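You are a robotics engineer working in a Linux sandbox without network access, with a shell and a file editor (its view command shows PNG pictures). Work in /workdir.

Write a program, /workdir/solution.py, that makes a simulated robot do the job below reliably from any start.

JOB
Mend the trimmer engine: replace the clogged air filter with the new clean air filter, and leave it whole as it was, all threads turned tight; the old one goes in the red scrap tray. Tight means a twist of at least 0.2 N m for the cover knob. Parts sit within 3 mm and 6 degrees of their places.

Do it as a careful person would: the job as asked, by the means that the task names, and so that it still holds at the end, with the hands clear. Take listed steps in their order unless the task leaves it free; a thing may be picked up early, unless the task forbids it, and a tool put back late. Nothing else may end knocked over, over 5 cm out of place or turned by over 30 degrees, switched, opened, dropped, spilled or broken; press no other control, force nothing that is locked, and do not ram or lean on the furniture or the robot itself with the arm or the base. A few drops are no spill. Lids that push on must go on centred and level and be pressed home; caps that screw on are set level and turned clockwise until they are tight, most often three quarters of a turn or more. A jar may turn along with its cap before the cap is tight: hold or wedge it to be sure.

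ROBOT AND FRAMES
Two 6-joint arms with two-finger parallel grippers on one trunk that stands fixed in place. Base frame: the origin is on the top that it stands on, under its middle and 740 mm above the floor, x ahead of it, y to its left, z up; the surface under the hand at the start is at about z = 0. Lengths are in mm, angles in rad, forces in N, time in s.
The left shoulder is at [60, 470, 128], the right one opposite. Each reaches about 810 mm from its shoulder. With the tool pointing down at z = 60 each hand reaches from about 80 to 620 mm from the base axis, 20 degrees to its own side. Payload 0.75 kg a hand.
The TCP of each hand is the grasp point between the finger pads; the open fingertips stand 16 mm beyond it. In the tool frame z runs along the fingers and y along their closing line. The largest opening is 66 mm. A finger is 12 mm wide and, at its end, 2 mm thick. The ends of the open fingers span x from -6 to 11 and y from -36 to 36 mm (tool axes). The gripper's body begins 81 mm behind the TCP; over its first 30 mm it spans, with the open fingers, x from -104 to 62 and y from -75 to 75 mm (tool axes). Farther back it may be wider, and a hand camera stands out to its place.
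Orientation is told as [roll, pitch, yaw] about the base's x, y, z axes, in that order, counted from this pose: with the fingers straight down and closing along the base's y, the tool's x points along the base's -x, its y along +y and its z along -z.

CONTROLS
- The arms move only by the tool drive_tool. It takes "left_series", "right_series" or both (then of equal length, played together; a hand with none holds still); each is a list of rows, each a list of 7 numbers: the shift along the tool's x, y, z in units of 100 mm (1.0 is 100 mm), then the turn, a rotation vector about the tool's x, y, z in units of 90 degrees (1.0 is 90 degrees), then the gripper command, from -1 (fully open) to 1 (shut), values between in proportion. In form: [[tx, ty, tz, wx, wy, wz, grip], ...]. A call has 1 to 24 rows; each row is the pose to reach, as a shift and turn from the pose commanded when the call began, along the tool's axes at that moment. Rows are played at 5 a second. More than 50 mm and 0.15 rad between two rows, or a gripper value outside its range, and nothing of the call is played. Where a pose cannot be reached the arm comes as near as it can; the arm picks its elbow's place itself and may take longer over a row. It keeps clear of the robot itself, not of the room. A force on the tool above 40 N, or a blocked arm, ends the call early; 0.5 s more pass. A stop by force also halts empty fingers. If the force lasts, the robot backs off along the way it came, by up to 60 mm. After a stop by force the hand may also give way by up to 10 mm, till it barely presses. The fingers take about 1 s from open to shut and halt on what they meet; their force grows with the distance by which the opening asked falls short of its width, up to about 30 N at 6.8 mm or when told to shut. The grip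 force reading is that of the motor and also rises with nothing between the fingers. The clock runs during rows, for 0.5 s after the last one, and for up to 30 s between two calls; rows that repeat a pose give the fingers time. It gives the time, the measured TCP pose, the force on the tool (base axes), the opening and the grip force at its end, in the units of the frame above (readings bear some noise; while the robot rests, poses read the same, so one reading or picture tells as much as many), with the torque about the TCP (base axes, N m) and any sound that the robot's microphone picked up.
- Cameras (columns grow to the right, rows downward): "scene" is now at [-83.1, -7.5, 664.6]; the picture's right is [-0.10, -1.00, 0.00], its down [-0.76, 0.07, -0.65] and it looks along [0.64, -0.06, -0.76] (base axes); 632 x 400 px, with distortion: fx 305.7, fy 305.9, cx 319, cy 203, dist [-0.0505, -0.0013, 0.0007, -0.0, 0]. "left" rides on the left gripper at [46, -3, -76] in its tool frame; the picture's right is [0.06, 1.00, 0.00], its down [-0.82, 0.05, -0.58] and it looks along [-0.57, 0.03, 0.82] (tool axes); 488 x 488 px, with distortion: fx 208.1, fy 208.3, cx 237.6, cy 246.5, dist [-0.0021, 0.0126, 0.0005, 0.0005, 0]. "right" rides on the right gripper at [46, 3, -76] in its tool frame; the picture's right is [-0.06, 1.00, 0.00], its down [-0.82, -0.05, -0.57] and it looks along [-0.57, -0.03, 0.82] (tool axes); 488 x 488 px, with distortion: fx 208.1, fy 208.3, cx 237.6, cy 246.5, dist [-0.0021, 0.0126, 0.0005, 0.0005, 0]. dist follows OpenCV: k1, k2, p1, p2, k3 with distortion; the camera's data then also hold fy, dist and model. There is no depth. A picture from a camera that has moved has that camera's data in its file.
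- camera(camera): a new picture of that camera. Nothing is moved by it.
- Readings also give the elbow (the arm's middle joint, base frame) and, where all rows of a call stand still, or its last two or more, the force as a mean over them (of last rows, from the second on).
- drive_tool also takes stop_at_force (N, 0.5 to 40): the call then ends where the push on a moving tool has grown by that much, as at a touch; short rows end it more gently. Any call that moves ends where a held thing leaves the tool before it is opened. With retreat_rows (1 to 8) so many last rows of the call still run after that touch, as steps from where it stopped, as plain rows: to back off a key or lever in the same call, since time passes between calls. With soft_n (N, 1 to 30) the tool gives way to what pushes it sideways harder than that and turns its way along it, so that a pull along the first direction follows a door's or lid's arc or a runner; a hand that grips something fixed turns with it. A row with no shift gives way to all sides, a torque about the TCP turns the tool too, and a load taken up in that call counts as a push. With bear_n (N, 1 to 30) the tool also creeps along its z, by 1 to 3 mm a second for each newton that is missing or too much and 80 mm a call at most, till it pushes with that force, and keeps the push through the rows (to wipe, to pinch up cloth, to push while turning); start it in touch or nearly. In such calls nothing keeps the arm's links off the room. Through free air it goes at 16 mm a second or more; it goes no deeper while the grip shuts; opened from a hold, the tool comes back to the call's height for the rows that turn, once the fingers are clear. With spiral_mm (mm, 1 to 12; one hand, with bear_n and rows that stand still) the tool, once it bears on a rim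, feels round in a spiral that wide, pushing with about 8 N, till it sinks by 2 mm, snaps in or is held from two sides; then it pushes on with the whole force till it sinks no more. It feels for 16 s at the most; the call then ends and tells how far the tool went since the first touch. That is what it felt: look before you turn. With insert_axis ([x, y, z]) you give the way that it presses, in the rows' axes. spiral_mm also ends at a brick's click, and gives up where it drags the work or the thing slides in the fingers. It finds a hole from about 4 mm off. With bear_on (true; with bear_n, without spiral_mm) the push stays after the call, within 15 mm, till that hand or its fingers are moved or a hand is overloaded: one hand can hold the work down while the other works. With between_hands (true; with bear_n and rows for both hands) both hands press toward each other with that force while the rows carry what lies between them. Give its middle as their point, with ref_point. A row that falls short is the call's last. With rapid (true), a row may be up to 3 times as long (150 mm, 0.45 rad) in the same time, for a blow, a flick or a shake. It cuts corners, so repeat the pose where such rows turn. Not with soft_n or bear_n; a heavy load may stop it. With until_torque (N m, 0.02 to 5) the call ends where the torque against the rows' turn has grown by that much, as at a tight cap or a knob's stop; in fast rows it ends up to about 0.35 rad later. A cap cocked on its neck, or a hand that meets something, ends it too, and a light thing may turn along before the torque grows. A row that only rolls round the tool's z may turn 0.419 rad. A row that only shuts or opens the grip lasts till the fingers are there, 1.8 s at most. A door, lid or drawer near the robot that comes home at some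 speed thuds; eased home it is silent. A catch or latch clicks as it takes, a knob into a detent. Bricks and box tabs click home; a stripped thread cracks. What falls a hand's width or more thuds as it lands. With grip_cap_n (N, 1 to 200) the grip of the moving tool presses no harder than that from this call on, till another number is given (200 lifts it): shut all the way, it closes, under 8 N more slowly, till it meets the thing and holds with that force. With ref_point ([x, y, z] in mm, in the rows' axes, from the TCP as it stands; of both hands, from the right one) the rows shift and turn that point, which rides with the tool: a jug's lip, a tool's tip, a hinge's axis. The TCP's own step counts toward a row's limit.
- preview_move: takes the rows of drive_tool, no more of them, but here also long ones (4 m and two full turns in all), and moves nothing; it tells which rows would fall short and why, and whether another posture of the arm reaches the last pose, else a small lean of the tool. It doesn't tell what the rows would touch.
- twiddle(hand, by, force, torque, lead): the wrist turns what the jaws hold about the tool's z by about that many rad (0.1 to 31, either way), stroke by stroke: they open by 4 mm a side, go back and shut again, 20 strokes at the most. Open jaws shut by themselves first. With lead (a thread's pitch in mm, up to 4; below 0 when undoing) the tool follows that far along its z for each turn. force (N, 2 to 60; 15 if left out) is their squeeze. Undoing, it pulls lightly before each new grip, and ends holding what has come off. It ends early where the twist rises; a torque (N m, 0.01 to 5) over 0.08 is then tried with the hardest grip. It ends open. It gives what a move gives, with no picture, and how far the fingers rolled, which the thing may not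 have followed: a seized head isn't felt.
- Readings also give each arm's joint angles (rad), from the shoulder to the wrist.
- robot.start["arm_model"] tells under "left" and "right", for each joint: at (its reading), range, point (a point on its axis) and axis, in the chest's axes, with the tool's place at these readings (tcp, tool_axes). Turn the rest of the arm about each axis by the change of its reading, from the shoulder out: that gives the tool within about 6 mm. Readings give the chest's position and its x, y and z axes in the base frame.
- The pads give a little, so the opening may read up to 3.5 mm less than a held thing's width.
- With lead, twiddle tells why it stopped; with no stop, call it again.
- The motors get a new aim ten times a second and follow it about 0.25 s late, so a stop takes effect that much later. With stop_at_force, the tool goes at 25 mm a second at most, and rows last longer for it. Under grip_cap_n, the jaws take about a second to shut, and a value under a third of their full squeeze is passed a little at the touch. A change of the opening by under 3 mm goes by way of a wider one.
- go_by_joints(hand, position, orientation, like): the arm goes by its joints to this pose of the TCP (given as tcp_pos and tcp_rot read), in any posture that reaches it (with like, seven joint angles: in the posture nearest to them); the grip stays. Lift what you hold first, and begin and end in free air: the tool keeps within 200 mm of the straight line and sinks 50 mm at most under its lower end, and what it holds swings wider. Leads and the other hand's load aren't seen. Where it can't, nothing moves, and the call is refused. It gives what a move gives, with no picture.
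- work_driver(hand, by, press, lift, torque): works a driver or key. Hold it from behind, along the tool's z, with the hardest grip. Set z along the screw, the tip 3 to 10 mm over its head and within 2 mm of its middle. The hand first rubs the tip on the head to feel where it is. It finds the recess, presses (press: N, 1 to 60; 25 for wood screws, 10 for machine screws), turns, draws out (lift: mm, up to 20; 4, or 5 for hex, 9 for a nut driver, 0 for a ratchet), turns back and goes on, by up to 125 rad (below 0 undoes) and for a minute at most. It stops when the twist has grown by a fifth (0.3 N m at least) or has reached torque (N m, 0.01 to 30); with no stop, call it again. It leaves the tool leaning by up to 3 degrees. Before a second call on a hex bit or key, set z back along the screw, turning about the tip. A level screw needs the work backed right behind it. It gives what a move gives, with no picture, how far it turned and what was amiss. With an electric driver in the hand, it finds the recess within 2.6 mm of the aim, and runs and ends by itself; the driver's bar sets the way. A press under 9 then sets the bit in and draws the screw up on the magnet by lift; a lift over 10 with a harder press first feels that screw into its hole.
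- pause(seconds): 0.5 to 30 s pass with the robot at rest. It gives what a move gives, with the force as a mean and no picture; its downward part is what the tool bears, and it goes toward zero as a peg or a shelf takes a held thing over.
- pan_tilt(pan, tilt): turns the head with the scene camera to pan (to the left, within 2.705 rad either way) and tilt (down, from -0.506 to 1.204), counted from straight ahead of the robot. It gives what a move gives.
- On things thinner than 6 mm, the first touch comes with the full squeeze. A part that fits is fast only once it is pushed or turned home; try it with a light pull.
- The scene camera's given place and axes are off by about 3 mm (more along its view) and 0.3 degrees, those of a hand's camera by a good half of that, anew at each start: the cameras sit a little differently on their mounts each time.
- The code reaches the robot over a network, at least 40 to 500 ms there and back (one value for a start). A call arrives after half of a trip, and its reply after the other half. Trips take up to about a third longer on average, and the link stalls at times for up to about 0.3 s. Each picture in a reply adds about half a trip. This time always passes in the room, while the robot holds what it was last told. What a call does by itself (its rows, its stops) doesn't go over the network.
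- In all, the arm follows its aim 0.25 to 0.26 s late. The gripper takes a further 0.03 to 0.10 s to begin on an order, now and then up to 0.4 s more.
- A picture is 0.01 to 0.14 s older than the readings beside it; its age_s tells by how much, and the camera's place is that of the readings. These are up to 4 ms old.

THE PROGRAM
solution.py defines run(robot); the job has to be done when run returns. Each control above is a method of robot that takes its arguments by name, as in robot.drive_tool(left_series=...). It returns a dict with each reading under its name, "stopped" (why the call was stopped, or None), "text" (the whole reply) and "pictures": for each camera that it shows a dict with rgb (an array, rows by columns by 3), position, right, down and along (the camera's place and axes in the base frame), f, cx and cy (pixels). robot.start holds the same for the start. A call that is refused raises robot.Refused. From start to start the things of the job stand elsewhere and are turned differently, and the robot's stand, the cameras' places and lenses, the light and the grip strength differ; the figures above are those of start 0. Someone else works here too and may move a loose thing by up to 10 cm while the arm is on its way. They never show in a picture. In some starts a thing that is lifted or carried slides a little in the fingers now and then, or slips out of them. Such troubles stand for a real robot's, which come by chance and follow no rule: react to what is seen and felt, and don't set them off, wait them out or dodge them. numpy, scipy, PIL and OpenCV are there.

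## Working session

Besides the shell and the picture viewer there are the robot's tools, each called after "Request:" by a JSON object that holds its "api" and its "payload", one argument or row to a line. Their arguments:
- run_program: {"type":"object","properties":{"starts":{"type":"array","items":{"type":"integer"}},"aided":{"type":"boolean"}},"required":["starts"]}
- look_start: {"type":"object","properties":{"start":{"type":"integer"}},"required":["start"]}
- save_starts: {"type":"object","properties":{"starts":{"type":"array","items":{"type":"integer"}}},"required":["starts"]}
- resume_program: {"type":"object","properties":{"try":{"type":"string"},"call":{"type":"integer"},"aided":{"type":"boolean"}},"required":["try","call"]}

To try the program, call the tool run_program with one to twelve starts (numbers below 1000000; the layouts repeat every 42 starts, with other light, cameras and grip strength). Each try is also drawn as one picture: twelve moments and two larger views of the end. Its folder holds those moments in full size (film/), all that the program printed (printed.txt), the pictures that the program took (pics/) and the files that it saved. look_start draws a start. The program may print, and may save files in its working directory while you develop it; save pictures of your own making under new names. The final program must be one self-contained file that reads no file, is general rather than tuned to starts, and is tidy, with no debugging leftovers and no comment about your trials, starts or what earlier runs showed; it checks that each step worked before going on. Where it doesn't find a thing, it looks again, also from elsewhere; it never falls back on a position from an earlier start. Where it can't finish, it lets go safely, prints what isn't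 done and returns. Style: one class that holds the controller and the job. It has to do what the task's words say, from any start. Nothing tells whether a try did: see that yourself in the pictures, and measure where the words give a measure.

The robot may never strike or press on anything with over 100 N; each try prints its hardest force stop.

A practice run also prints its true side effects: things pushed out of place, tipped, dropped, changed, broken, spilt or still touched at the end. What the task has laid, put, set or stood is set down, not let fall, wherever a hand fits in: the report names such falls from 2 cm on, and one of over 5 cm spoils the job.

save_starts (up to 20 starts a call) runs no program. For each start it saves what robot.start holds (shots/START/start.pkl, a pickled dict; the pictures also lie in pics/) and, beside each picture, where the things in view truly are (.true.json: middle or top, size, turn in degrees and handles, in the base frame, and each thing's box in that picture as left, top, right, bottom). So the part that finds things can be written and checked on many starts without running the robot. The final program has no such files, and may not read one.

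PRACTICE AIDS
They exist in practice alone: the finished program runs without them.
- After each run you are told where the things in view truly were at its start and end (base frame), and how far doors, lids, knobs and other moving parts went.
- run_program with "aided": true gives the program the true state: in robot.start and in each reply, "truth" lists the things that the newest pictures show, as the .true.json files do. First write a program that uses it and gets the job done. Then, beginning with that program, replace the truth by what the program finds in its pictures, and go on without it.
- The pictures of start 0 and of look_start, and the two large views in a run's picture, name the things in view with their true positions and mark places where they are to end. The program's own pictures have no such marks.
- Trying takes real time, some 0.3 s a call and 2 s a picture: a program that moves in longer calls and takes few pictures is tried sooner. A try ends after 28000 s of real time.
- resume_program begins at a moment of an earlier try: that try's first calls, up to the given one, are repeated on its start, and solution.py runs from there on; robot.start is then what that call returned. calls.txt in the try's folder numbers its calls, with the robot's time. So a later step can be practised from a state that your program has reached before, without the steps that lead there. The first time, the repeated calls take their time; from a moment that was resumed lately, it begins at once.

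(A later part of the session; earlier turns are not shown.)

```bash
cd /workdir && cat src/d_job.py
```

```text
# The job

SIDES = ("left", "right")
SLOTS = {"left": slice(0, 9), "right": slice(9, 18),
         **{name: slice(18 + 4 * i, 22 + 4 * i) for i, name in enumerate(["engine", "tray", *PARTS])}}
LOOKOUTS = (("right", (380, -60)), ("left", (380, 120)), ("left", (330, 330)), ("right", (330, -280)),
            ("left", (140, 150)), ("right", (140, -150)))
OFFSETS = (0.02, 0.02, 0.02, 0.06, 0.05, 0.06, 2, 2, 2)
HALF_TURN = np.arange(-9, 9) * np.pi / 18
TRAY_FLOOR = 4.0
THREAD = 6.3
TIGHT = 0.3

# How far a part may be from its last known pose: in the fingers, after a slip in them, and on the stud.
SHIFTED = variances(1.5, 1.5, 1.5, 0.05, 0.05, 0.05)
SLIPPED = variances(5, 5, 5, 0.17, 0.17, 0.17)
SETTLED = variances(1, 1, 3, 0.03, 0.03, 0.08)

# A hand's hold on the knob, and the knob's yaws on the engine between which that hand can turn it.
Stroke = namedtuple("Stroke", "side hold low high")


class Mechanic:
    """Drives the robot through the job.

    The state holds each arm's joint offsets and shift, and the place and yaw of each thing that
    stands on the table. A part's owner is the table, the engine, a hand, a perch where it lies
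    aslant or on top of something, or None while it is lost. Within holds its pose in the frame
    of the engine, the tool or, on a perch, the base; on the table, the way in which it stands.
    A step that fails raises RuntimeError, and the next one is chosen from where things then are.
    """

    def __init__(self, robot):
        self.robot, self.readings = robot, robot.start
        self.chain = {side: chain_of(robot.start["arm_model"][side], robot.start["chest position"]) for side in SIDES}
        self.shoulder = {side: self.chain[side].points[1] for side in SIDES}
        self.angles = {side: self.read_angles(side) for side in SIDES}
        self.slack = {side: np.zeros(6) for side in SIDES}
        self.opening = {side: OPEN for side in SIDES}
        self.resting = {side: False for side in SIDES}
        self.mount, self.scenery, self.chance = {}, [], np.random.default_rng(0)
        self.state = np.zeros(42)
        self.spread = variances(*2 * OFFSETS, *24 * [1])
        self.owner = {"knob": "engine", "cover": "engine", "old": "engine", "new": None}
        self.within = {name: upright(z=part.seat) for name, part in PARTS.items()}
        self.last = {}
        self.mapped = self.laid = self.tight = self.checked = False

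    # Where things are

    def read_angles(self, side):
        tool = pose(Rotation.from_euler("xyz", self.readings[side + "_tcp_rot"]).as_matrix(),
                    self.readings[side + "_tcp_pos"]) @ DOWN
        return solve(self.chain[side], tool, np.array(self.readings[side + "_joint angles"])[JOINTS])

    def frame(self, name):
        """The best estimate of the pose of a tool or a thing."""
        if name == "perch":
            return np.eye(4)
        if self.owner.get(name) in ("engine", "perch", *SIDES):
            return self.frame(self.owner[name]) @ self.within[name]
        values = self.state[SLOTS[name]]
        if name in SIDES:
            return upright(*values[6:]) @ forward(self.chain[name], self.angles[name] + values[:6])[0]
        return upright(*values) @ self.within.get(name, np.eye(4))

    def suppose(self, name, frame, level=6.0, height=1.5, yaw=0.05):
        """Starts the estimate of a thing that stands on the table afresh."""
        slot = SLOTS[name]
        self.state[slot] = *frame[:3, 3], heading(frame)
        self.spread[slot] = self.spread[:, slot] = 0
        self.spread[slot, slot] = variances(level, level, height, yaw)
        if name in PARTS:
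            self.owner[name], self.within[name] = "table", inverse(upright(*self.state[slot])) @ frame

    def doubt(self, name, level, yaw):
        """Allows for a thing having been shifted."""
        self.spread[SLOTS[name], SLOTS[name]] += variances(level, level, 0, yaw)

    def hand_over(self, name, owner):
        self.within[name] = inverse(self.frame(owner)) @ self.frame(name)
        self.owner[name] = owner

    def lose(self, name):
        self.last[name], self.owner[name] = self.frame(name), None

    def held(self, side):
        return next((name for name in PARTS if self.owner[name] == side), None)

    def on_stud(self, frame):
        return np.linalg.norm((frame - self.frame("engine"))[:2, 3]) < 6

    def headroom(self, name, frame):
        """How far a part has to rise from a pose before it may go sideways."""
        part, top = PARTS[name], carry(self.frame("engine"), STUD * EZ)
        if np.linalg.norm((middle_of(part, frame) - top)[:2]) > part.half[1] + 10 or frame[2, 3] < SEAT:
            return 35
        return top[2] + 7 - corners_of(part, frame)[:, 2].min()

    def seated(self, name):
        part, frame = PARTS[name], self.within[name]
        return (self.owner[name] == "engine" and np.linalg.norm(frame[:3, 3] - part.seat * EZ) < 2.5
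                and np.hypot(*frame[:2, 2]) < 0.06 and abs(wrapped(heading(frame), part.period)) < 0.08)

    def scrapped(self):
        corners = corners_of(PARTS["old"], inverse(self.frame("tray")) @ self.frame("old"))
        return self.laid and self.owner["old"] in ("table", "perch") and np.abs(corners[:, :2]).max() < 67

    def erectness(self, name):
        """The cosine of a part's tilt; in a hand, of its tilt when the hand points down."""
        return -self.within[name][2, 2] if self.owner[name] in SIDES else self.within[name][2, 2]

    def upset(self, name):
        return self.erectness(name) < (0.5 if self.owner[name] in SIDES else 0.8)

    def engine_model(self):
        """The engine with the parts that are on it."""
        stack = [name for name in PARTS if self.owner[name] == "engine"]
        shapes = [Shape(PARTS[name].landmarks, PARTS[name].shape.solids) for name in stack]
        return assembly([ENGINE, *shapes], [np.eye(4), *[self.within[name] for name in stack]])

    def obstacles(self, *without):
        things = [(np.eye(4), ROBOT_BULK), *self.scenery]
        things += [(self.frame(name), bulk) for name, bulk in (("engine", ENGINE_BULK), ("tray", TRAY_BULK))
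                   if name not in without]
        return things + [(self.frame(name), bulk_of(part)) for name, part in PARTS.items()
                         if self.owner[name] not in (None, *SIDES) and not {name, self.owner[name]} & set(without)]

    # Moving

    def call(self, control, **arguments):
        reply = getattr(self.robot, control)(**arguments)
        if "left_tcp_pos" in reply:
            self.readings = reply
            for side in SIDES:
                angles = self.read_angles(side)
                change, joints = angles - self.angles[side], np.arange(6) + SLOTS[side].start
                self.spread[joints, joints] += 0.003 ** 2 * np.minimum(np.abs(change), 1.5)
                self.angles[side], self.slack[side] = angles, self.slack[side] - change
        return reply

    def play(self, side, twists, loaded=False, **options):
        """Plays twists from the commanded pose, and tells whether the call was stopped.

        The slack is how far each joint's command leads its reading. Unless the hand is loaded,
        that is no more than the joint's friction makes it.
        """
        grip = 1 - 2 * self.opening[side] / OPEN
        rows = [[float(value) for value in (*twist[:3] / 100, *twist[3:] / (np.pi / 2), grip)] for twist in twists]
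        reply = self.call("drive_tool", **{side + "_series": rows}, **options)
        stopped = reply["stopped"] or "out of reach" in reply["text"]
        if stopped:
            self.slack[side] = np.zeros(6)
        elif not loaded:
            middle, half = friction(self.chain[side], self.frame(side))
            self.slack[side] = self.slack[side].clip(middle - 1.2 * half, middle + 1.2 * half)
        name = self.held(side)
        if name and self.opening[side] == 0 and not self.grips(side, name):
            self.lose(name)
            raise RuntimeError(f"the {PARTS[name].label} has left the fingers")
        return bool(stopped)

    def drive(self, side, tools, **options):
        """Takes the tool through poses, leading each joint by its friction; tells whether it was stopped."""
        chain, (offsets, shift) = self.chain[side], np.split(self.state[SLOTS[side]], [6])
        angles = anchor = self.angles[side]
        middle, half = friction(chain, self.frame(side))
        lead, path = (self.slack[side] - middle) / half, [(forward(chain, angles + self.slack[side])[0], None)]
        for tool in tools:
            angles = solve(chain, raised(upright(*-shift) @ tool, 0, self.shoulder[side]), angles + offsets) - offsets
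            way = np.sign(angles - anchor) * (np.abs(angles - anchor) > 0.0007)
            anchor = np.where(way != 0, angles, anchor)
            lead = np.where((way != 0) & (way * lead < 0.5), 0.85 * way, lead)
            middle, half = friction(chain, tool)
            command = angles + middle + lead * half
            path += [(step, command) for step in straight(path[-1][0], forward(chain, command)[0], 45, 0.14)]
        self.resting[side] = False
        for first in range(0, len(path) - 1, 20):
            (start, _), *rows = path[first:first + 21]
            self.slack[side] = rows[-1][1] - self.angles[side]
            stopped = self.play(side, [twist_of(inverse(start) @ step) for step, _ in rows], **options)
            if stopped or np.abs(self.angles[side] - rows[-1][1]).max() > 0.25:
                return True
        return False

    def move(self, side, goal, step=20.0, **options):
        return self.drive(side, straight(self.frame(side), goal, step), **options)

    def rise(self, side, height, step=10.0, **options):
        return self.move(side, raised(self.frame(side), height, self.shoulder[side]), step, **options)

    def swing(self, side, goal):
        """Goes to a pose in free air, by the route that keeps best clear of things."""
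        name, body, shoulder = self.held(side), hand_points(), self.shoulder[side]
        if name:
            body = np.vstack([body, carry(self.within[name], lattice(*bulk_of(PARTS[name])[0]))])
        obstacles = self.obstacles() if self.scenery else []
        routes = [route(self.frame(side), goal, shoulder, *style)
                  for style in product((0, 90, 140, 200, 250, 280), (0, 1), (0, 0.25))]
        costs = [np.sum(20 + np.maximum(40 - clearance(tools, shoulder, obstacles, body), 0) ** 2
                        + 300 * overbent(tools, shoulder)) for tools in routes]
        if self.drive(side, routes[np.argmin(costs)]):
            raise RuntimeError(f"the {side} arm was stopped on its way")

    def rest(self, side):
        if not self.resting[side]:
            self.swing(side, upright(260, 0.9 * self.shoulder[side][1], 310) @ DOWN)
            self.resting[side] = True

    def travel(self, side, goal):
        """Swings to a pose once the other arm is out of the way."""
        self.rest(SIDES[1 - SIDES.index(side)])
        self.swing(side, goal)

    def fingers(self, side, opening, squeeze=None):
        self.opening[side] = min(opening, OPEN)
        self.play(side, [np.zeros(6)], loaded=opening == 0, **({"grip_cap_n": squeeze} if squeeze else {}))

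    def width(self, side, name):
        """The width of a part between the fingers that are round it."""
        return girth(PARTS[name], inverse(self.frame(name)) @ self.frame(side))

    def grips(self, side, name):
        return abs(self.readings[side + "_width"] - self.width(side, name)) < 5

    # Seeing

    def calibrate(self, side):
        """Finds how a hand's camera sits, from the fingers in its pictures."""
        fits = []
        for reply in (self.robot.start, None):
            readings = reply or self.readings
            picture = (reply or self.call("camera", camera=side))["pictures"][side]
            tool = pose(Rotation.from_euler("xyz", readings[side + "_tcp_rot"]).as_matrix(), readings[side + "_tcp_pos"])
            prior = inverse(camera_pose(picture)) @ tool @ DOWN
            fits += [fit_edges(picture, fingers_shape(readings[side + "_width"]), prior,
                               variances(3, 3, 3, 0.003, 0.003, 0.003), None, np.r_[depth * prior[2, :3], 0, 0, 0],
                               (4, 3, 2, 1.3, 0.8)) for depth in range(-6, 7, 3)]
        self.mount[side] = inverse(max(fits, key=lambda fit: fit.support).frame)

    def snap(self, side):
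        """A picture from a hand's camera, with a mask of its fingers and of what glare has burnt out."""
        picture = self.call("camera", camera=side)["pictures"][side]
        return picture, finger_mask(picture, self.mount[side], self.readings[side + "_width"]) | burnt(picture)

    def expect(self, side, name):
        """A standing thing's pose in a hand's camera, how that moves with the state, and its spread."""
        tool, thing = self.frame(side), self.frame(name)
        twists = forward(self.chain[side], self.angles[side] + self.state[SLOTS[side]][:6])[1]
        slopes = np.zeros((6, len(self.state)))
        slopes[:, SLOTS[side]] = -twist_map(inverse(thing)) @ np.c_[twists, np.eye(6)[:, :3]]
        slopes[:, SLOTS[name]] = np.kron(np.eye(2), thing[:3, :3].T)[:, [0, 1, 2, 5]]
        shake = twist_map(inverse(thing) @ tool)
        noise = shake @ variances(0.3, 0.3, 0.3, 0.002, 0.002, 0.002) @ shake.T
        noise += variances(0.15, 0.15, 0.15, *{"engine": 3 * [0.001], "knob": (0.02, 0.02, 0.1)}.get(name, 3 * [0.008]))
        return inverse(tool @ self.mount[side]) @ thing, slopes, slopes @ self.spread @ slopes.T + noise

    def locate(self, side, name, picture, mask):
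        """The fit of a standing thing in a hand's picture.

        Where the engine fits clearly better without trust in the arm's offsets, that trust is given up.
        """
        prior, _, spread = self.expect(side, name)
        if name in PARTS:
            return match(picture, PARTS[name], prior, spread, mask)
        fit = track(picture, self.engine_model() if name == "engine" else TRAY, prior, spread, mask)
        if name == "engine" and fit.support < 0.7 and fit.count > 60:
            trusted = self.spread.copy()
            self.spread[SLOTS[side], SLOTS[side]] += variances(0, 0, 0, 0.04, 0.04, 0.04, 0, 0, 0)
            second = track(picture, self.engine_model(), prior, self.expect(side, name)[2], mask)
            print("    wide", round(fit.support, 2), round(second.support, 2))  # DBG
            if second.support > max(fit.support + 0.1, 0.55):
                return second
            self.spread = trusted
        return fit

    def observe(self, side, name, picture, mask):
        """Corrects the state by a standing thing in a hand's picture, and tells whether it was there."""
        fit, proof = self.locate(side, name, picture, mask), PARTS[name].proof if name in PARTS else 0.47
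        prior, _, spread = self.expect(side, name)
        self.trace(side, name, picture, mask, prior, spread, fit)  # DBG
< truncated lines 284-767 >
...   ways = [(side, inverse(frame) @ level @ pose(turn(lean * EX)) @ upright(-back, 0, height, quarter) @ DOWN)
                    for side, lean, height, quarter in product(SIDES, LEANS[:9], (16, 22), (np.pi / 2, -np.pi / 2))]
            scores = self.rooms(name, ways, np.array([frame, upright(*step * way) @ frame])).min(1)
            if scores.max() > 0 and self.is_free(name, upright(*distance * way) @ frame):
                break
        else:
            raise RuntimeError(f"no hand can get at the {part.label}")
        side, hold = ways[scores.argmax()]
        self.reach_for(side, name, hold)
        self.lose(name)
        self.last[name] = pushed = upright(*step * way) @ self.last[name]
        self.move(side, upright(*9 * way) @ pushed @ hold, 3, stop_at_force=15)
        self.move(side, upright(z=45) @ pushed @ hold, 8)

    def scrap(self):
        """Sets the clogged filter down in the red tray."""
        self.laid = False
        places = [upright(z=TRAY_FLOOR + PARTS["old"].height, yaw=step * np.pi / 4) for step in range(8)]
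        place = inverse(self.frame("tray")) @ self.fetch("old", self.frame("tray") @ np.array(places))
        side, middle = self.owner["old"], self.frame("tray")[:3, 3]
        across = np.cross(EZ, middle - self.shoulder[side])
        across *= 125 * np.sign(across[0]) / np.linalg.norm(across)
        self.travel(side, self.lookout(side, middle + across, 170))
        self.doubt("tray", 3, 0.03)
        if "tray" not in self.look(side, "tray"):
            self.lost_sight("tray")
        self.set_down("old", self.frame("tray") @ place)
        self.laid = True
        if not self.scrapped():
            raise RuntimeError("the clogged filter isn't well inside the tray")

    def thread_on(self, name, yaw, rest):
        """Lowers the held part over the stud till it is borne, no more than rest over its seat."""
        side, part = self.owner[name], PARTS[name]
        shoulder, seat = self.shoulder[side], upright(z=part.seat, yaw=yaw)
        clear = STUD + part.height - part.seat

        def goal(height, aside=(0, 0)):
            return self.frame("engine") @ upright(*aside, height) @ seat @ inverse(self.within[name])

        def state():
            seen = self.look(side)
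            if "engine" not in seen and self.frame(name)[2, 3] - part.height > SEAT + STUD:
                self.lost_sight("engine")
            if name not in seen:
                raise RuntimeError(f"the {part.label} sits oddly in the fingers")
            mouth = carry(inverse(self.frame("engine")) @ self.frame(name), (0, 0, STUD - part.seat - part.entry))
            return mouth[:2], mouth[2] - STUD + part.entry

        self.travel(side, raised(goal(0), clear + 22, shoulder))
        self.doubt("engine", 1, 0.01)
        state()
        for aside in ((0, 0), (0, 0), (1.2, 0), (-1.2, 0), (0, 1.2), (0, -1.2)):
            if self.frame(name)[2, 3] - part.height > SEAT + STUD + 8:
                self.move(side, raised(goal(0), clear + 8, shoulder), 6)
                state()
            for height in (8, 5.5, 4, 3, 2.5):
                self.move(side, goal(part.entry + height, aside), 4)
                offset, _ = state()
                if np.linalg.norm(offset - aside) < 0.8:
                    break
            if part.entry > rest + 10:
                for _ in range(2):
                    self.move(side, goal(part.entry - 8, aside), 1.5, stop_at_force=12)
                    depth = part.entry - state()[1]
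                    if depth > -1.5:
                        break
                if depth < 3:
                    self.rise(side, 8)
                    continue
                aside = (0, 0)
            heights = [np.inf, np.inf]
            while len(heights) < 4 or heights[-1] < heights[-3] - 2:
                self.move(side, goal(-5 + (rest > 5) * 6, aside), 2.5, stop_at_force=12)
                self.doubt("engine", 0.3, 0.003)
                heights.append(state()[1])
                if heights[-1] < rest:
                    return
            self.move(side, goal(part.entry + 8), 5)
        raise RuntimeError(f"the {part.label} doesn't go on to the stud")

    def fit(self, name):
        """Puts the filter or the cover on the engine and sees that it is seated."""
        part = PARTS[name]
        seats = np.array([upright(z=part.seat, yaw=yaw) for yaw in np.arange(0, 6.28, part.period)])
        seat = inverse(self.frame("engine")) @ self.fetch(name, self.frame("engine") @ seats)
        side = self.owner[name]
        self.thread_on(name, heading(seat), 2.0)
        self.let_go(side, name, "engine")
        if name not in self.look(side, name):
            self.lost_sight(name)
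        if not self.seated(name):
            raise RuntimeError(f"the {part.label} isn't seated")

    # The knob

    def sweep(self, side, hold):
        """The longest stroke that a hand can make with this hold on the knob."""
        engine = self.frame("engine")
        bearing = np.arctan2(*(engine[:3, 3] - self.shoulder[side])[1::-1])
        yaws = bearing - heading(engine) - heading(hold @ DOWN) + np.linspace(-SWIVEL, SWIVEL, 55)
        frames = engine @ np.array([upright(z=PARTS["knob"].seat, yaw=yaw) for yaw in yaws])
        blocked = self.rooms("knob", [(side, hold)], frames)[0] <= 0
        run = max(np.split(np.arange(55), np.flatnonzero(blocked)), key=len)
        return Stroke(side, hold, yaws[run[min(1, len(run) - 1)]], yaws[run[-1]])

    def best_stroke(self):
        strokes = [self.sweep(side, grasp(PARTS["knob"], lean)) for lean, side in product(LEANS[:7], SIDES)]
        stroke = max(strokes, key=lambda stroke: (stroke.high - stroke.low) * np.exp(-3 * abs(stroke.hold[2, 0]))
                     + 0.2 * (stroke.side == "left"))
        if stroke.high - stroke.low < 0.8:
            raise RuntimeError("no hand can turn the knob")
        return stroke

    def knob_yaw(self, stroke):
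        """Where in its stroke the hand is."""
        knob = inverse(self.frame("engine")) @ self.frame(stroke.side) @ inverse(stroke.hold)
        middle = (stroke.low + stroke.high) / 2
        return middle + wrapped(heading(knob) - middle)

    def spin(self, stroke, yaw, step=0.4, **options):
        """Turns the hand about the stud to a yaw of its stroke, and tells whether it was stopped."""
        side, angle = stroke.side, yaw - self.knob_yaw(stroke)
        if np.abs(stroke.hold[:2, 2:]).max() > 0.01:
            knob = self.frame("engine") @ upright(z=self.within["knob"][2, 3] + 8 * (self.opening[side] > 0))
            yaws = np.linspace(yaw - angle, yaw, int(abs(angle) / min(step, 0.12)) + 2)[1:]
            return self.drive(side, [knob @ upright(yaw=yaw) @ stroke.hold for yaw in yaws], **options)
        count = int(abs(angle) / step) + 1
        for rows in np.array_split(np.full(count, angle / count), count // 25 + 1):
            self.slack[side][5] -= rows.sum() * np.sign(self.chain[side].axes[5] @ self.chain[side].tool[:3, 2])
            if self.play(side, [np.r_[np.zeros(5), -roll] for roll in np.cumsum(rows)], **options):
                return True
        return False

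    def reach_for_knob(self, stroke, yaw):
        self.within["knob"] = upright(z=self.within["knob"][2, 3])
        self.reach_for(stroke.side, "knob", upright(yaw=yaw) @ stroke.hold)

    def grip_knob(self, stroke, yaw):
        """Grips the knob squarely at a yaw of the stroke, and gives its height over its seat."""
        side = stroke.side
        self.doubt("engine", 0.7, 0.007)
        if "engine" not in self.look(side, "knob"):
            self.lost_sight("engine")
        self.within["knob"] = upright(z=self.within["knob"][2, 3])
        goal = self.frame("knob") @ upright(yaw=yaw) @ stroke.hold
        for slack in (1.0, 2.0, 2.5, 2.5):
            level, up, angle = self.miss(side, goal)
            if max(level / 1.2, abs(up) / 1.5, angle / 0.04) > slack:
                self.move(side, goal, 5)
        self.close_on(side, "knob")
        return self.within["knob"][2, 3] - PARTS["knob"].seat

    def knob_is_loose(self, side):
        """Pulls lightly on the gripped knob, and tells whether it follows."""
        start = self.frame(side)
        for height in (3.5, 7):
            self.move(side, upright(z=height) @ start, 2, loaded=True)
            if self.frame(side)[2, 3] - start[2, 3] < 0.45 * height:
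                return False
        return True

    def undo_knob(self):
        stroke, self.tight = self.best_stroke(), False
        side, hold, low, high = stroke
        gain = (high - low) / (2 * np.pi)
        self.reach_for_knob(stroke, low)
        for _ in range(int(12 / gain)):
            height = self.grip_knob(stroke, low) + gain
            self.spin(stroke, high)
            self.within["knob"][2, 3] += gain
            if height > THREAD - 2 and self.knob_is_loose(side):
                self.within["knob"] = inverse(self.frame("engine")) @ self.frame(side) @ inverse(hold)
                return self.lift_off(side, "knob")
            self.fingers(side, PARTS["knob"].width + 18)
            self.spin(stroke, low)
        raise RuntimeError("the knob doesn't come off")

    def start_knob(self):
        """Sets the knob on the stud and gives it a first turn, pressing lightly so that the thread catches."""
        part = PARTS["knob"]
        self.fetch("knob", self.frame("engine") @ np.array([upright(z=part.seat, yaw=k * np.pi / 8) for k in range(16)]))
        side = self.owner["knob"]
        stroke = self.sweep(side, inverse(self.within["knob"]))
        self.thread_on("knob", stroke.high, THREAD + 3)
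        self.owner["knob"], self.within["knob"] = "engine", upright(z=part.seat + THREAD)
        self.spin(stroke, stroke.low, bear_n=3, until_torque=0.25)
        self.fingers(side, part.width + 18)
        self.rise(side, 30)

    def torque_up(self, stroke):
        """Turns the gripped knob on in small steps, and tells whether it has come to resist as a tight one does."""
        side, most = stroke.side, 0.0
        self.fingers(side, 0, 200)
        for _ in range(12):
            if most > TIGHT or self.knob_yaw(stroke) < stroke.low - 0.1:
                break
            self.play(side, [twist_of(inverse(stroke.hold) @ upright(yaw=-0.03) @ stroke.hold)], loaded=True)
            most = max(most, self.readings[side + "_moment"][2])
            print("    tq", self.readings[side + "_moment"], round(self.knob_yaw(stroke), 3))  # DBG
        return most > TIGHT - 0.03

    def tighten_knob(self):
        """Runs the knob down till it is tight on the cover; where it doesn't get there, it comes off again."""
        stroke, part = self.best_stroke(), PARTS["knob"]
        side, _, low, high = stroke
        gain = (high - low) / (2 * np.pi)
        self.reach_for_knob(stroke, high)
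        for count in range(int(14 / gain)):
            height = self.grip_knob(stroke, high)
            press = {"bear_n": 3} if height > THREAD - 1.5 else {}
            stopped = self.spin(stroke, low, 0.4 if height > gain + 0.7 else 0.15, until_torque=0.12, **press)
            tight = stopped and self.torque_up(stroke)
            self.fingers(side, part.width + 18)
            if tight or height > THREAD + 2 - 0.6 * gain * count > 2:
                break
            self.within["knob"][2, 3] -= gain * (not stopped)
            self.spin(stroke, high)
        self.rise(side, 30)
        self.look(side, "knob", "cover")
        self.tight = tight and self.within["knob"][2, 3] < part.seat + 1.5
        if not self.tight:
            self.undo_knob()
            raise RuntimeError("the knob doesn't run down its thread")

    # The whole job

    def check_scrap(self):
        self.lose("old")
        self.checked = self.visit("old", self.last["old"], 0)
        if not self.checked:
            self.owner["old"] = None

    def steps(self):
        """What is still to be done, in order: a title, a method and its arguments."""
        owner = self.owner
        filter_due = not self.seated("new")
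        cover_due = filter_due or not self.seated("cover")
        steps = [(not self.mapped, "find the engine and the trays", self.survey)]
        steps += [(owner[name] is None, f"find the {part.label}", self.search, name) for name, part in PARTS.items()]
        steps += [(owner[name] and self.upset(name), f"turn the {part.label} over", self.turn_over, name) for name, part in PARTS.items()]
        steps += [(cover_due and owner["knob"] == "engine", "undo the knob", self.undo_knob),
                  (cover_due and owner["knob"] != "table", "lay the knob aside", self.lay_aside, "knob"),
                  (filter_due and owner["cover"] != "table", "lay the cover aside", self.lay_aside, "cover"),
                  (not self.scrapped(), "put the clogged filter in the red tray", self.scrap),
                  (filter_due, "fit the clean filter", self.fit, "new"),
                  (cover_due, "fit the cover", self.fit, "cover"),
                  (cover_due or owner["knob"] != "engine", "start the knob on its thread", self.start_knob),
                  (not self.tight, "tighten the knob", self.tighten_knob),
                  (not self.checked, "check the red tray", self.check_scrap)]
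        return [step for due, *step in steps if due]

    def attempt(self, title, method, *arguments):
        """Runs a step, and tells whether it worked."""
        try:
            method(*arguments)
            return True
        except (RuntimeError, ValueError, self.robot.Refused) as trouble:
            print(f"Trouble when trying to {title}: {trouble}")
            return False

    def draw_back(self):
        """Gets the hands clear of the work."""
        for side in SIDES:
            if not self.resting[side]:
                if not self.held(side):
                    self.fingers(side, OPEN)
                self.rise(side, 60)

    def withdraw(self):
        """Sets down what the hands still hold, and brings the arms to rest."""
        for side in SIDES:
            if self.held(side):
                (self.turn_over if self.upset(self.held(side)) else self.lay_aside)(self.held(side))
        for side in SIDES:
            self.rest(side)

    def mend(self):
        failures = Counter()
        for _ in range(80):
            steps = self.steps()
            if not steps or failures[steps[0][0]] == 7:
                break
            if not self.attempt(*steps[0]):
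                failures[steps[0][0]] += 1
                self.attempt("draw the hands back", self.draw_back)
        undone = [title for title, *_ in self.steps()]
        for _ in range(3):
            if self.attempt("bring the arms to rest", self.withdraw):
                break
            self.attempt("draw the hands back", self.draw_back)
        print("Not done: " + "; ".join(undone) if undone else "Done: the clean filter is in and the knob is tight.")


def run(robot):
    Mechanic(robot).mend()
```

```bash
cd /workdir && sed -n 283,530p src/d_job.py
```

```text
        self.trace(side, name, picture, mask, prior, spread, fit)  # DBG
        if (fit.count < 15 or fit.support < max(proof, 0.85 - fit.count / 130) or strain(prior, fit.frame, spread) > 90
                or name in PARTS and not looks_like(picture, PARTS[name], fit.frame, mask)):
            return False
        before = self.state.copy()
        for _ in range(3):
            prior, slopes, spread = self.expect(side, name)
            stiffness = np.linalg.inv(spread)
            gain = self.spread @ slopes.T @ stiffness
            self.state = before + gain @ (twist_of(inverse(prior) @ fit.frame) + slopes @ (self.state - before))
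        self.spread -= gain @ (spread - np.linalg.inv(fit.information + stiffness)) @ gain.T
        self.spread = (self.spread + self.spread.T) / 2
        return True

    def inspect(self, side, name, picture, mask, *spreads):
        """Measures how a part sits in the hand, on the engine or on a perch, and tells whether it was there."""
        camera = self.frame(side) @ self.mount[side]
        prior, fit = inverse(camera) @ self.frame(name), None
        for spread in spreads:
            if not fit or fit.support < 0.7:
                trial = match(picture, PARTS[name], prior, spread, mask)
                self.trace(side, name, picture, mask, prior, spread, trial)  # DBG
                fit = trial if not fit or trial.support > fit.support + 0.04 else fit
        if fit.support < PARTS[name].proof - 0.05 or fit.count < 20:
            return False
        self.within[name] = inverse(self.frame(self.owner[name])) @ camera @ fit.frame
        return True

    def look(self, side, *names):
        """Looks at what the hand holds, the engine and the named things; gives those that were seen."""
        picture, mask = self.snap(side)
        seen, held = set(), self.held(side)
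        if held:
            if self.inspect(side, held, picture, mask, SHIFTED, SLIPPED):
                seen.add(held)
            mask = mask | shadow(picture, inverse(self.mount[side]) @ self.within[held], bulk_of(PARTS[held]), 1.5)
        for name in dict.fromkeys(("engine", *names)):
            if self.owner.get(name) == "engine":
                if "engine" in seen and self.inspect(side, name, picture, mask, SETTLED):
                    seen.add(name)
            elif self.owner.get(name) == "perch":
                if self.inspect(side, name, picture, mask, SHIFTED, SLIPPED):
                    seen.add(name)
            elif self.observe(side, name, picture, mask):
                seen.add(name)
        return seen

    def overview(self, pan=0.0, tilt=1.0):
        """A picture of the table with the arms out of the way, and the camera's pose."""
        for side in SIDES:
            self.rest(side)
            if side not in self.mount:
                self.calibrate(side)
        self.call("pan_tilt", pan=pan, tilt=tilt)
        picture = self.call("camera", camera="scene")["pictures"]["scene"]
        return picture, camera_pose(picture)

    def survey(self):
        """Finds the engine, the trays and the leaflet."""
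        for pan, tilt in ((0, 1.0), (0.25, 1.15), (-0.25, 0.9)):
            picture, camera = self.overview(pan, tilt)
            model = self.engine_model()
            engines = spot_fits(picture, camera, Shape(model.edges[::2], model.solids), (280, 0, SEAT), (200, 280),
                                np.arange(36) * np.pi / 18)
            mask = shadow(picture, engines[0].frame, model.solids, 3)
            trays = [fit for fit in spot_fits(picture, camera, TRAY, (300, 0, 0), (220, 480), np.arange(12) * np.pi / 24,
                                              mask, 10) if fit.support > 0.55]
            tints = [tint(picture, fit.frame, 60, mask)[0] for fit in trays]
            red = [fit for fit, shares in zip(trays, tints) if shares[0] > 0.39 and shares[0] > 1.25 * shares[1]]
            if engines[0].support > 0.6 and red:
                break
        else:
            raise RuntimeError("the engine or the red tray isn't to be seen")
        for name, fit, height in (("engine", engines[0], SEAT), ("tray", red[0], 0)):
            frame = camera @ fit.frame
            self.suppose(name, upright(*frame[:2, 3], height, heading(frame)), height=1.0)
        blue = [fit for fit, shares in zip(trays, tints) if shares[2] > shares[0]]
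        leaflets = spot_fits(picture, camera, LEAFLET, (450, 0, 0), (150, 500), np.radians(np.arange(-125, -54, 5)), mask)
        self.scenery = [(camera @ fits[0].frame, bulk)
                        for fits, bulk in ((leaflets, LEAFLET_BULK), (blue, TRAY_BULK)) if fits]
        self.scenery.append((upright(x=table_end(picture, camera)), WALL_BULK))
        self.mapped = True

    def known_mask(self, picture, camera, *without):
        """A mask of the pixels that known things cover, other than the trays."""
        shadows = [shadow(picture, inverse(camera) @ frame, bulk) for frame, bulk in self.obstacles(*without)
                   if bulk is not TRAY_BULK and bulk is not WALL_BULK]
        return np.max(shadows, 0)

    def floor(self, point):
        """The height of what lies under a point: a tray's floor or the table."""
        trays = [frame for frame, bulk in self.obstacles() if bulk is TRAY_BULK]
        return TRAY_FLOOR * any(np.abs(carry(inverse(tray), point)[:2]).max() < 66 for tray in trays)

    def settled(self, name, frame):
        """The pose nearest to the given one in which a part stands on one of its faces."""
        middle, up = middle_of(PARTS[name], frame), frame[2, :3]
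        face = np.sign(up) * (np.abs(up) == np.abs(up).max())
        rotation = frame[:3, :3] @ Rotation.align_vectors([up], [face])[0].as_matrix()
        return upright(*middle[:2], self.floor(middle)) @ stance_of(PARTS[name], rotation)

    def stance_fits(self, name, yaw, picture, camera, mask, centre, extent, keep):
        """Fits of a part that stands on any of its faces within a rectangle of the table."""
        part, fits = PARTS[name], []
        model = FAR_KNOB if name == "knob" else FAR_FILTER if part.shape is FILTER and max(extent) > 50 else part.shape
        for quarters in (0 * EX, 2 * EX, EX, -EX, EY, -EY)[:4 if name == "knob" else 6]:
            stance, yaws = stance_of(part, turn(quarters * np.pi / 2)), yaw + HALF_TURN
            fits += spot_fits(picture, camera, model, (*centre[:2], self.floor((*centre[:2], 0))), extent,
                              yaws[:1] if name == "knob" and abs(stance[2, 2]) > 0.9 else yaws, mask, keep, stance)
        return [fit for fit in fits if looks_like(picture, part, fit.frame, mask)]

    def visit(self, name, frame, yaw):
        """Looks closely at a place on the table where a part may lie, in whatever way, and tells whether it does.

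        Of two yaws that look alike it takes the one nearer to the given yaw.
        """
        part, middle = PARTS[name], middle_of(PARTS[name], frame)
        side = self.nearest(middle)
        self.owner[name] = None
        picture, camera, mask = self.view(side, middle[:2], 100 + middle[2] * 2)
        mask |= self.known_mask(picture, camera, "engine")
        self.note(name, camera, mask, middle, yaw)  # DBG
        fits = [match(picture, part, fit.frame, variances(4, 4, 4, 0.03, 0.03, 0.03), mask)
                for fit in self.stance_fits(name, yaw, picture, camera, mask, middle, (25, 25), 2)]
        fits = [fit for fit in fits if looks_like(picture, part, fit.frame, mask)]
        print("   stances", *["%.2f/%d@%s" % (fit.support, fit.count, (camera @ fit.frame)[2, :3].round(1)) for fit in fits])  # DBG
        if not fits:
            return False
        fit = max(fits, key=lambda fit: merit_of(fit) + part.leeway * ((camera @ fit.frame)[2, 2] > 0.8))
        if fit.support < 0.8:
            fits = [match(picture, part, fit.frame @ nudge(np.r_[0, 0, 0, tilt]), SLIPPED, mask)
                    for tilt in 0.15 * np.vstack([np.eye(3), -np.eye(3)])]
            print("   tilted", np.round([fit.support for fit in fits], 2))  # DBG
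            fit = max(fit, *fits, key=merit_of)
        if fit.support < part.proof + 0.05:
            return False
        self.suppose(name, self.settled(name, camera @ fit.frame), 4, 1.5, 0.1)
        flat, (prior, _, spread) = self.locate(side, name, picture, mask), self.expect(side, name)
        print("   flat", round(flat.support, 2), round(fit.support, 2), round(strain(prior, flat.frame, spread)))  # DBG
        if flat.support > fit.support - 0.08 and strain(prior, flat.frame, spread) < 25:
            return self.observe(side, name, picture, mask)
        self.owner[name], self.within[name] = "perch", camera @ fit.frame
        return looks_like(picture, part, fit.frame, mask)

    def visit_stud(self, name, yaw):
        """Looks whether a part is on the stud, and tells so. The cover isn't while a filter shows there."""
        part, top = PARTS[name], carry(self.frame("engine"), (PARTS[name].seat + THREAD * (name == "knob")) * EZ)
        side = self.nearest(top)
        picture, camera, mask = self.view(side, top[:2], SEAT + STUD + 50)
        fits = spot_fits(picture, camera, part.shape, top, (4, 4), yaw + HALF_TURN, mask)
        filters = [other for other in ("old", "new") if name == "cover" and self.owner[other] == "engine"]
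        if not fits or any(self.inspect(side, other, picture, mask, SETTLED) for other in filters):
            return False
        self.owner[name] = "engine"
        self.within[name] = upright(z=top[2] - SEAT, yaw=heading(inverse(self.frame("engine")) @ camera @ fits[0].frame))
        return self.inspect(side, name, picture, mask, SETTLED) and self.on_stud(self.frame(name))

    def visit_engine(self, name):
        """Looks from each hand and from above whether a part lies on top of the engine, and tells so."""
        views, model, point = [], self.engine_model(), carry(self.frame("engine"), 40 * EX)
        for side, quarter in zip(SIDES, (np.pi / 2, -np.pi / 2)):
            across = upright(*point[:2], 0, np.arctan2(*(point - self.shoulder[side])[1::-1]) + quarter)
            self.travel(side, raised(across @ upright(x=30) @ DOWN, 290, self.shoulder[side]))
            picture, mask = self.snap(side)
            self.observe(side, "engine", picture, mask)
            views.append((picture, self.expect(side, "engine")[0], mask))
        picture, camera = self.overview()
        engine = track(picture, model, inverse(camera) @ self.frame("engine"), variances(5, 5, 5, 0.01, 0.01, 0.02))
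        views.append((picture, engine.frame, burnt(picture)))
        self.record(name, views, model)  # DBG
        merit, frame = perch_of(PARTS[name], model.solids, views)
        self.owner[name], self.within[name] = "perch", self.frame("engine") @ frame
        return merit > 0.5

    def nearest(self, point):
        return min(SIDES, key=lambda side: np.linalg.norm(point - self.shoulder[side]))

    def lookout(self, side, point, height):
        """A pose of the tool, at least so high and clear of things, from which its camera sees a point."""
        shoulder = self.shoulder[side]
        above = upright(*point[:2], 0, np.arctan2(*(point - shoulder)[1::-1]))
        tools = np.array([raised(above @ upright(x=-back) @ DOWN, z, shoulder)
                          for z in np.linspace(height, 280, 6) for back in (20, 55, 90)])
        return tools[np.argmax(np.minimum(clearance(tools, shoulder, self.obstacles(), hand_points()), 40))]

    def take_bearings(self, side):
        """Lets an arm whose offsets are still unknown look at the engine."""
        if np.diag(self.spread)[SLOTS[side]][3:6].max() > 0.03 ** 2:
            self.travel(side, self.lookout(side, carry(self.frame("engine"), 40 * EX), SEAT + 130))
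            self.look(side)

    def view(self, side, point, height):
        """A picture of what is round a point from a hand's camera, that camera's pose, and the fingers' mask."""
        self.take_bearings(side)
        self.travel(side, self.lookout(side, np.r_[point, 0], height))
        picture, mask = self.snap(side)
        self.observe(side, "engine", picture, mask)
        return picture, self.frame(side) @ self.mount[side], mask

    def comb(self, name, last, picture, camera, mask, centre=(330, 0), extent=(290, 440)):
        """Visits the two likeliest places of a part within a rectangle of the table; tells whether it is at one."""
        mask, places = mask | self.known_mask(picture, camera), []
        if last is not None:
            places = [(merit_of(fit, 8) - np.linalg.norm((camera @ fit.frame - last)[:2, 3]) / 2000, camera @ fit.frame)
                      for fit in self.stance_fits(name, 0, picture, camera, mask, centre, extent, 5)]
        if name == "new":
            places += filter_places(picture, camera, mask)[:1 if places else 2]
        places.sort(key=lambda place: -place[0])
        print("   places", [(round(float(score), 2), frame[:2, 3].round(), frame[2, :3].round()) for score, frame in places[:5]])  # DBG
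        frames = [frame for score, frame in places if score > 0.38]
        frames = frames[:1] + [frame for frame in frames if np.linalg.norm((frame - frames[0])[:2, 3]) > 50][:1]
        return any(self.visit(name, frame, 0 if last is None else heading(last)) for frame in frames)

    def hunt(self, name, last):
        """Looks for a part in one place after another, and yields each time whether it was there."""
        if last is not None:
            middle = middle_of(PARTS[name], last)
            if middle[2] > SEAT:
                yield self.visit_stud(name, heading(last))
            yield self.comb(name, last, *self.view(self.nearest(middle), middle[:2], 200), middle[:2], (130, 130))
            if middle[2] > SEAT:
                yield self.visit_engine(name)
        yield self.comb(name, last, *self.overview(), 0)
        for side, point in LOOKOUTS:
            yield self.comb(name, last, *self.view(side, point, 260))

    def search(self, name):
        last = self.last.get(name)
        try:
            for found in self.hunt(name, last):
                if found:
                    return
                self.owner[name] = None
            raise RuntimeError(f"the {PARTS[name].label} isn't to be seen")
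        except RuntimeError:
            self.owner[name] = None
            raise

    # Planning

    def rooms(self, name, ways, frames):
        """For each way to hold a part and each pose of it, how well the hand fits there; below 0 it doesn't."""
        obstacles = [(frame, bulk) for frame, bulk in self.obstacles(name) if bulk is not TRAY_BULK]
        on_stud, lift = self.on_stud(frames[0]), self.headroom(name, frames[0]) + 3
        scores = np.full((len(ways), len(frames)), -1.0)
        for row, (side, hold) in zip(scores, ways):
            tools, shoulder = frames @ hold, self.shoulder[side]
            index = np.flatnonzero(within_reach(tools, shoulder, lift))
```

```bash
cd /workdir && sed -n 531,772p src/d_job.py
```

```text
            row[index] = 40
            body = PALM if on_stud else hand_points(min(girth(PARTS[name], hold) + 18, OPEN))
            for height in (0, 60) if frames[0, 2, 3] > SEAT else (0, 60, 120, 170, 220):
                if len(index):
                    near = [(frame, bulk) for frame, bulk in obstacles if height < 100 or bulk is not WALL_BULK]
                    room = clearance(raised(tools[index], height, shoulder), shoulder, near, body)
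                    row[index] = np.minimum(row[index], room - 4)
                    index = index[row[index] > 0]
            row *= np.exp(-2 * np.hypot(tools[:, 2, 0], 3 * tools[:, 2, 1]) - 0.02 * swivel_of(tools, shoulder) ** 2)
        return scores

    def free_spots(self, name, shared):
        """Poses of a part on the bare table, and the merit of each for the room round it.

        They lie outside the strip that both arms reach where they can; with shared, that strip is added.
        """
        part, points = PARTS[name], lattice((70, -370, 5), (490, 290, 5), 20)
        obstacles = self.obstacles(name)
        points = points[gaps(points[:, None], obstacles) > max(np.hypot(*part.half), 40) + 12]
        room = gaps(points[:, None], [(frame, bulk) for frame, bulk in obstacles if len(bulk) > 1])
        ranges = np.array([np.linalg.norm((points - self.shoulder[side])[:, :2], axis=1) for side in SIDES])
        merits = np.interp(room, (50, 170), (0.4, 1)) * np.interp(ranges.min(0), (180, 280, 420, 650), (0.2, 1, 1, 0.7))
        side = self.owner[name] if self.owner[name] in SIDES else self.nearest(self.frame(name)[:3, 3] + 60 * EY)
        rank = merits * np.where(ranges.max(0) > 730, 1, 0.3) * np.where(ranges[SIDES.index(side)] < 560, 1, 0.1)
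        chosen = (rank >= np.sort(rank)[-25]) | (shared & (ranges.max(0) < 660))
        spots = [upright(x, y, part.height, yaw) for x, y, _ in points[chosen] for yaw in np.arange(16) * np.pi / 8]
        return np.array(spots), np.repeat((merits if shared else rank)[chosen], 16)

    def ways(self, name, frames, count):
        """The best ways for each hand to hold a part at one of these poses, and how well each fits.

        A way is the hand and the tool's pose in the part's frame.
        """
        for tight in (False, True):
            ways = [(side, hold) for hold in holds_on(PARTS[name], frames[0], tight) for side in SIDES]
            scores = self.rooms(name, ways, frames).max(1)
            if scores.max() > 2 or self.on_stud(frames[0]) or len(frames) > 1:
                break
        order = np.argsort(-scores)
        best = [i for hand in (0, 1) for i in order[order % 2 == hand][:count] if scores[i] > 0]
        return [ways[i] for i in best], scores[best, None]

    def is_free(self, name, frame):
        """Whether a hand can grip a part that has this pose."""
        return bool(self.ways(name, frame[None], 1)[0])

    def plan(self, name, goals, merit, enough):
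        """How to take a part on toward one of the goals: the hand, its hold, where to, and whether that is a goal.

        Where no hand has enough room at both ends, the part goes by a stopover on the table.
        """
        if self.owner[name] in SIDES:
            ways, here = [(self.owner[name], inverse(self.within[name]))], np.array([[40.0]])
        else:
            ways, here = self.ways(name, self.frame(name)[None], 110 if self.upset(name) else 60 if len(goals) <= 16 else 4)
        if not ways:
            raise RuntimeError(f"no hand can get at the {PARTS[name].label}")
        targets, scores = goals, np.minimum(here, self.rooms(name, ways, goals)) * merit
        if scores.max() <= enough and not self.upset(name):
            best = np.argsort(-here[:, 0])[:6]
            firsts, (spots, merits) = [ways[i] for i in best], self.free_spots(name, True)
            first = np.minimum(here[best], self.rooms(name, firsts, spots))
            useful = first.max(0) > 0
            spots, merits, first = spots[useful], merits[useful], first[:, useful]
            onward, there = self.ways(name, goals, 5)
            if len(spots) and onward:
                both = np.minimum(first, np.minimum(there, self.rooms(name, onward, spots)).max(0)) + first / 1000
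                if both.max() > max(1.5 * scores.max(), 0.1):
                    ways, targets, scores = firsts, spots, both * merits ** 2
        if scores.max() <= 0:
            raise RuntimeError(f"there is no way to carry the {PARTS[name].label}")
        way, target = np.unravel_index(scores.argmax(), scores.shape)
        return *ways[way], targets[target], targets is goals

    # Handling

    def miss(self, side, goal, point=(0, 0, 12)):
        """How far a point of the tool is from where it would be at a goal: sideways, upward, and in turn."""
        tool = self.frame(side)
        error = carry(tool, point) - carry(goal, point)
        return np.hypot(*error[:2]), error[2], np.linalg.norm(twist_of(inverse(goal) @ tool)[3:])

    def home_in(self, side, name, hold, height, tolerance):
        """Brings the open hand to a height over its hold on a part, by sight."""
        guide = "engine" if self.owner[name] == "engine" else name
        for _ in range(6):
            self.move(side, raised(self.frame(name) @ hold, height, self.shoulder[side]))
            if guide not in self.look(side, guide):
                self.lost_sight(guide)
            level, up, angle = self.miss(side, raised(self.frame(name) @ hold, height, self.shoulder[side]))
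            if level < tolerance and abs(up) < 2 * tolerance and angle < 0.02 * tolerance:
                return
        if level > 2 * tolerance:
            raise RuntimeError(f"the hand doesn't come to rest over the {PARTS[name].label}")

    def lost_sight(self, name):
        if name in PARTS:
            self.lose(name)
            raise RuntimeError(f"the {PARTS[name].label} isn't where it was")
        self.mapped = False
        raise RuntimeError(f"the {name} isn't where it was")

    def reach_for(self, side, name, hold):
        """Brings the open fingers round a part."""
        part, guide = PARTS[name], "engine" if self.owner[name] == "engine" else name
        self.opening[side] = OPEN
        if self.owner[name] == "perch":
            self.take_bearings(side)
        self.travel(side, raised(self.frame(name) @ hold, 75, self.shoulder[side]))
        self.doubt(guide, 2, 0.02)
        if guide not in self.look(side, guide):
            self.lost_sight(guide)
        self.opening[side] = min(girth(part, hold) + 18, OPEN)
        self.home_in(side, name, hold, 26, 1.8)
        self.move(side, self.frame(name) @ hold, 5, stop_at_force=20)
        level, up, _ = self.miss(side, self.frame(name) @ hold)
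        if level > 1.5 or abs(up) > 1.5:
            self.home_in(side, name, hold, 0, 1.2)

    def close_on(self, side, name):
        self.fingers(side, 0, PARTS[name].squeeze)
        if not self.grips(side, name):
            self.fingers(side, OPEN)
            self.rise(side, 40)
            if (name, self.owner[name]) != ("knob", "engine"):
                self.lose(name)
            raise RuntimeError(f"the fingers didn't close on the {PARTS[name].label}")

    def lift_off(self, side, name):
        """Lifts a gripped part clear of the table or the stud."""
        if self.owner[name] == "engine":
            self.doubt("engine", 0.5, 0.005)
        self.hand_over(name, side)
        self.rise(side, self.headroom(name, self.frame(name)), 5)
        if name not in self.look(side):
            raise RuntimeError(f"the {PARTS[name].label} sits oddly in the fingers")

    def let_go(self, side, name, owner):
        """Opens the fingers on a part that is borne, and draws back from it."""
        if owner == "engine":
            self.hand_over(name, "engine")
        else:
            self.suppose(name, self.frame(name), 3, 3, 0.05)
        self.fingers(side, self.width(side, name) + 18)
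        self.rise(side, 32 - PARTS[name].hold)

    def set_down(self, name, spot):
        """Lowers the held part on to a spot till it is borne, lets go and sees that it stands there."""
        side = self.owner[name]
        self.travel(side, raised(spot @ inverse(self.within[name]), 35, self.shoulder[side]))
        self.look(side)
        goal = spot @ inverse(self.within[name])
        self.move(side, upright(z=14) @ goal, 6)
        for depth in (10, 16, 22):
            if self.move(side, upright(z=-depth) @ goal, 2, stop_at_force=7) and self.miss(side, goal)[1] < 9:
                break
        if self.miss(side, goal)[1] > 9:
            self.rise(side, 30)
            raise RuntimeError(f"something is in the way of the {PARTS[name].label}")
        self.let_go(side, name, "table")
        self.suppose(name, self.settled(name, self.frame(name)), 3, 2, 0.08)
        if name not in self.look(side, name):
            self.lost_sight(name)

    def fetch(self, name, goals, merit=1.0):
        """Gets a part into a hand that can take it to one of the goals, and gives that goal."""
        if self.owner[name] in ("table", "perch") and not self.is_free(name, self.frame(name)):
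            self.shove(name)
            raise RuntimeError(f"the {PARTS[name].label} had to be pushed free first")
        for enough in (6, 2, 0, 0, 0):
            side, hold, target, final = self.plan(name, goals, merit, enough)
            if self.owner[name] != side:
                self.reach_for(side, name, hold)
                self.close_on(side, name)
                self.lift_off(side, name)
                if np.linalg.norm(twist_of(hold @ self.within[name])[3:]) > 0.15:
                    continue
            if final:
                return target
            self.set_down(name, target)
        raise RuntimeError(f"the {PARTS[name].label} doesn't get to a hand that can place it")

    def lay_aside(self, name):
        self.set_down(name, self.fetch(name, *self.free_spots(name, False)))

    def tip(self, name, spot):
        """Lets the held part go aslant, just over the table, so that it tips on to its foot."""
        side = self.owner[name]
        self.travel(side, raised(spot @ inverse(self.within[name]), 35, self.shoulder[side]))
        self.look(side)
        self.move(side, spot @ inverse(self.within[name]), 4, stop_at_force=12)
        opening = self.width(side, name) + 18
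        self.lose(name)
        self.fingers(side, opening)
        self.move(side, upright(z=10) @ self.frame(side) @ upright(z=-45), 8)
        self.rise(side, 50)

    def level_knob(self):
        """Renames the axes of the upset knob, so that its x is level and, if it may, runs across the nearer arm."""
        frame = self.frame("knob")
        x, y, _ = frame[2, :3] + (frame[:3, 3] - self.shoulder[self.nearest(frame[:3, 3])]) @ frame[:3, :3] / 1e4
        self.within["knob"] = self.within["knob"] @ upright(yaw=np.arctan2(x, -y))

    def turn_over(self, name):
        """Swings a part that isn't upright round as far as a hand can; failing that, it gets more room.

        A stance is a tilt, a height over the table and a merit. Only the knob stands on its edge.
        """
        part, (spots, merits) = PARTS[name], self.free_spots(name, True)
        luck = self.chance.uniform(0.5, 1, len(spots) // 16)
        pick = np.isin(np.arange(len(spots)) // 16, np.argsort(-merits[::16] * luck)[:5])
        stances = [(0 * EX, 0, 1), (0.3 * EX, 0, 0.5), (0.6 * EX, 3, 0.3), (0.95 * EX, 3, 0.3), (np.pi * EX, 0, 0.01)]
        if name != "knob":
            stances += [(0.95 * EX, 15, 0.1), (0.95 * EX, 30, 0.03),
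                        ((np.arctan2(2 * part.half[0], part.height) - 0.25) * EY, 3, 1)]
        else:
            stances += [(np.pi / 2 * EX, 0, 0.1), (1.75 * EX, 0, 0.05)]
            if self.owner[name] not in SIDES:
                self.level_knob()
        goals, gains = [], []
        for (tilt, lift, gain), sign in product(stances, (1, -1)):
            stance = stance_of(part, turn(sign * tilt))
            goals.append(spots[pick] @ upright(z=lift - part.height) @ stance)
            idle = stance[2, 2] < min(self.erectness(name) + 0.3, 0.5)
            gains.append(gain * merits[pick] * (0.001 * self.chance.random(pick.sum()) if idle else 1))
        spot = self.fetch(name, np.vstack(goals), np.hstack(gains))
        (self.tip if 0.2 < abs(spot[2, 2]) < 0.9 else self.set_down)(name, spot)

    def shove(self, name):
        """Pushes a part with the back of a finger, toward the nearest place where a hand can grip it."""
        part, frame = PARTS[name], self.frame(name)
        length = np.arctan2(*frame[1::-1, 1])
        for distance, yaw in product((15, 25, 35, 50, 70, 90), np.arange(0, 6.28, min(part.period, np.pi / 2))):
            level = upright(*middle_of(part, frame), length + yaw)
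            way, step = level[:3, 0], min(distance, 35)
            back = np.ptp(corners_of(part, frame) @ way) / 2 + 9 + min(part.width + 18, OPEN) / 2
            ways = [(side, inverse(frame) @ level @ pose(turn(lean * EX)) @ upright(-back, 0, height, quarter) @ DOWN)
                    for side, lean, height, quarter in product(SIDES, LEANS[:9], (16, 22), (np.pi / 2, -np.pi / 2))]
            scores = self.rooms(name, ways, np.array([frame, upright(*step * way) @ frame])).min(1)
            if scores.max() > 0 and self.is_free(name, upright(*distance * way) @ frame):
                break
        else:
```

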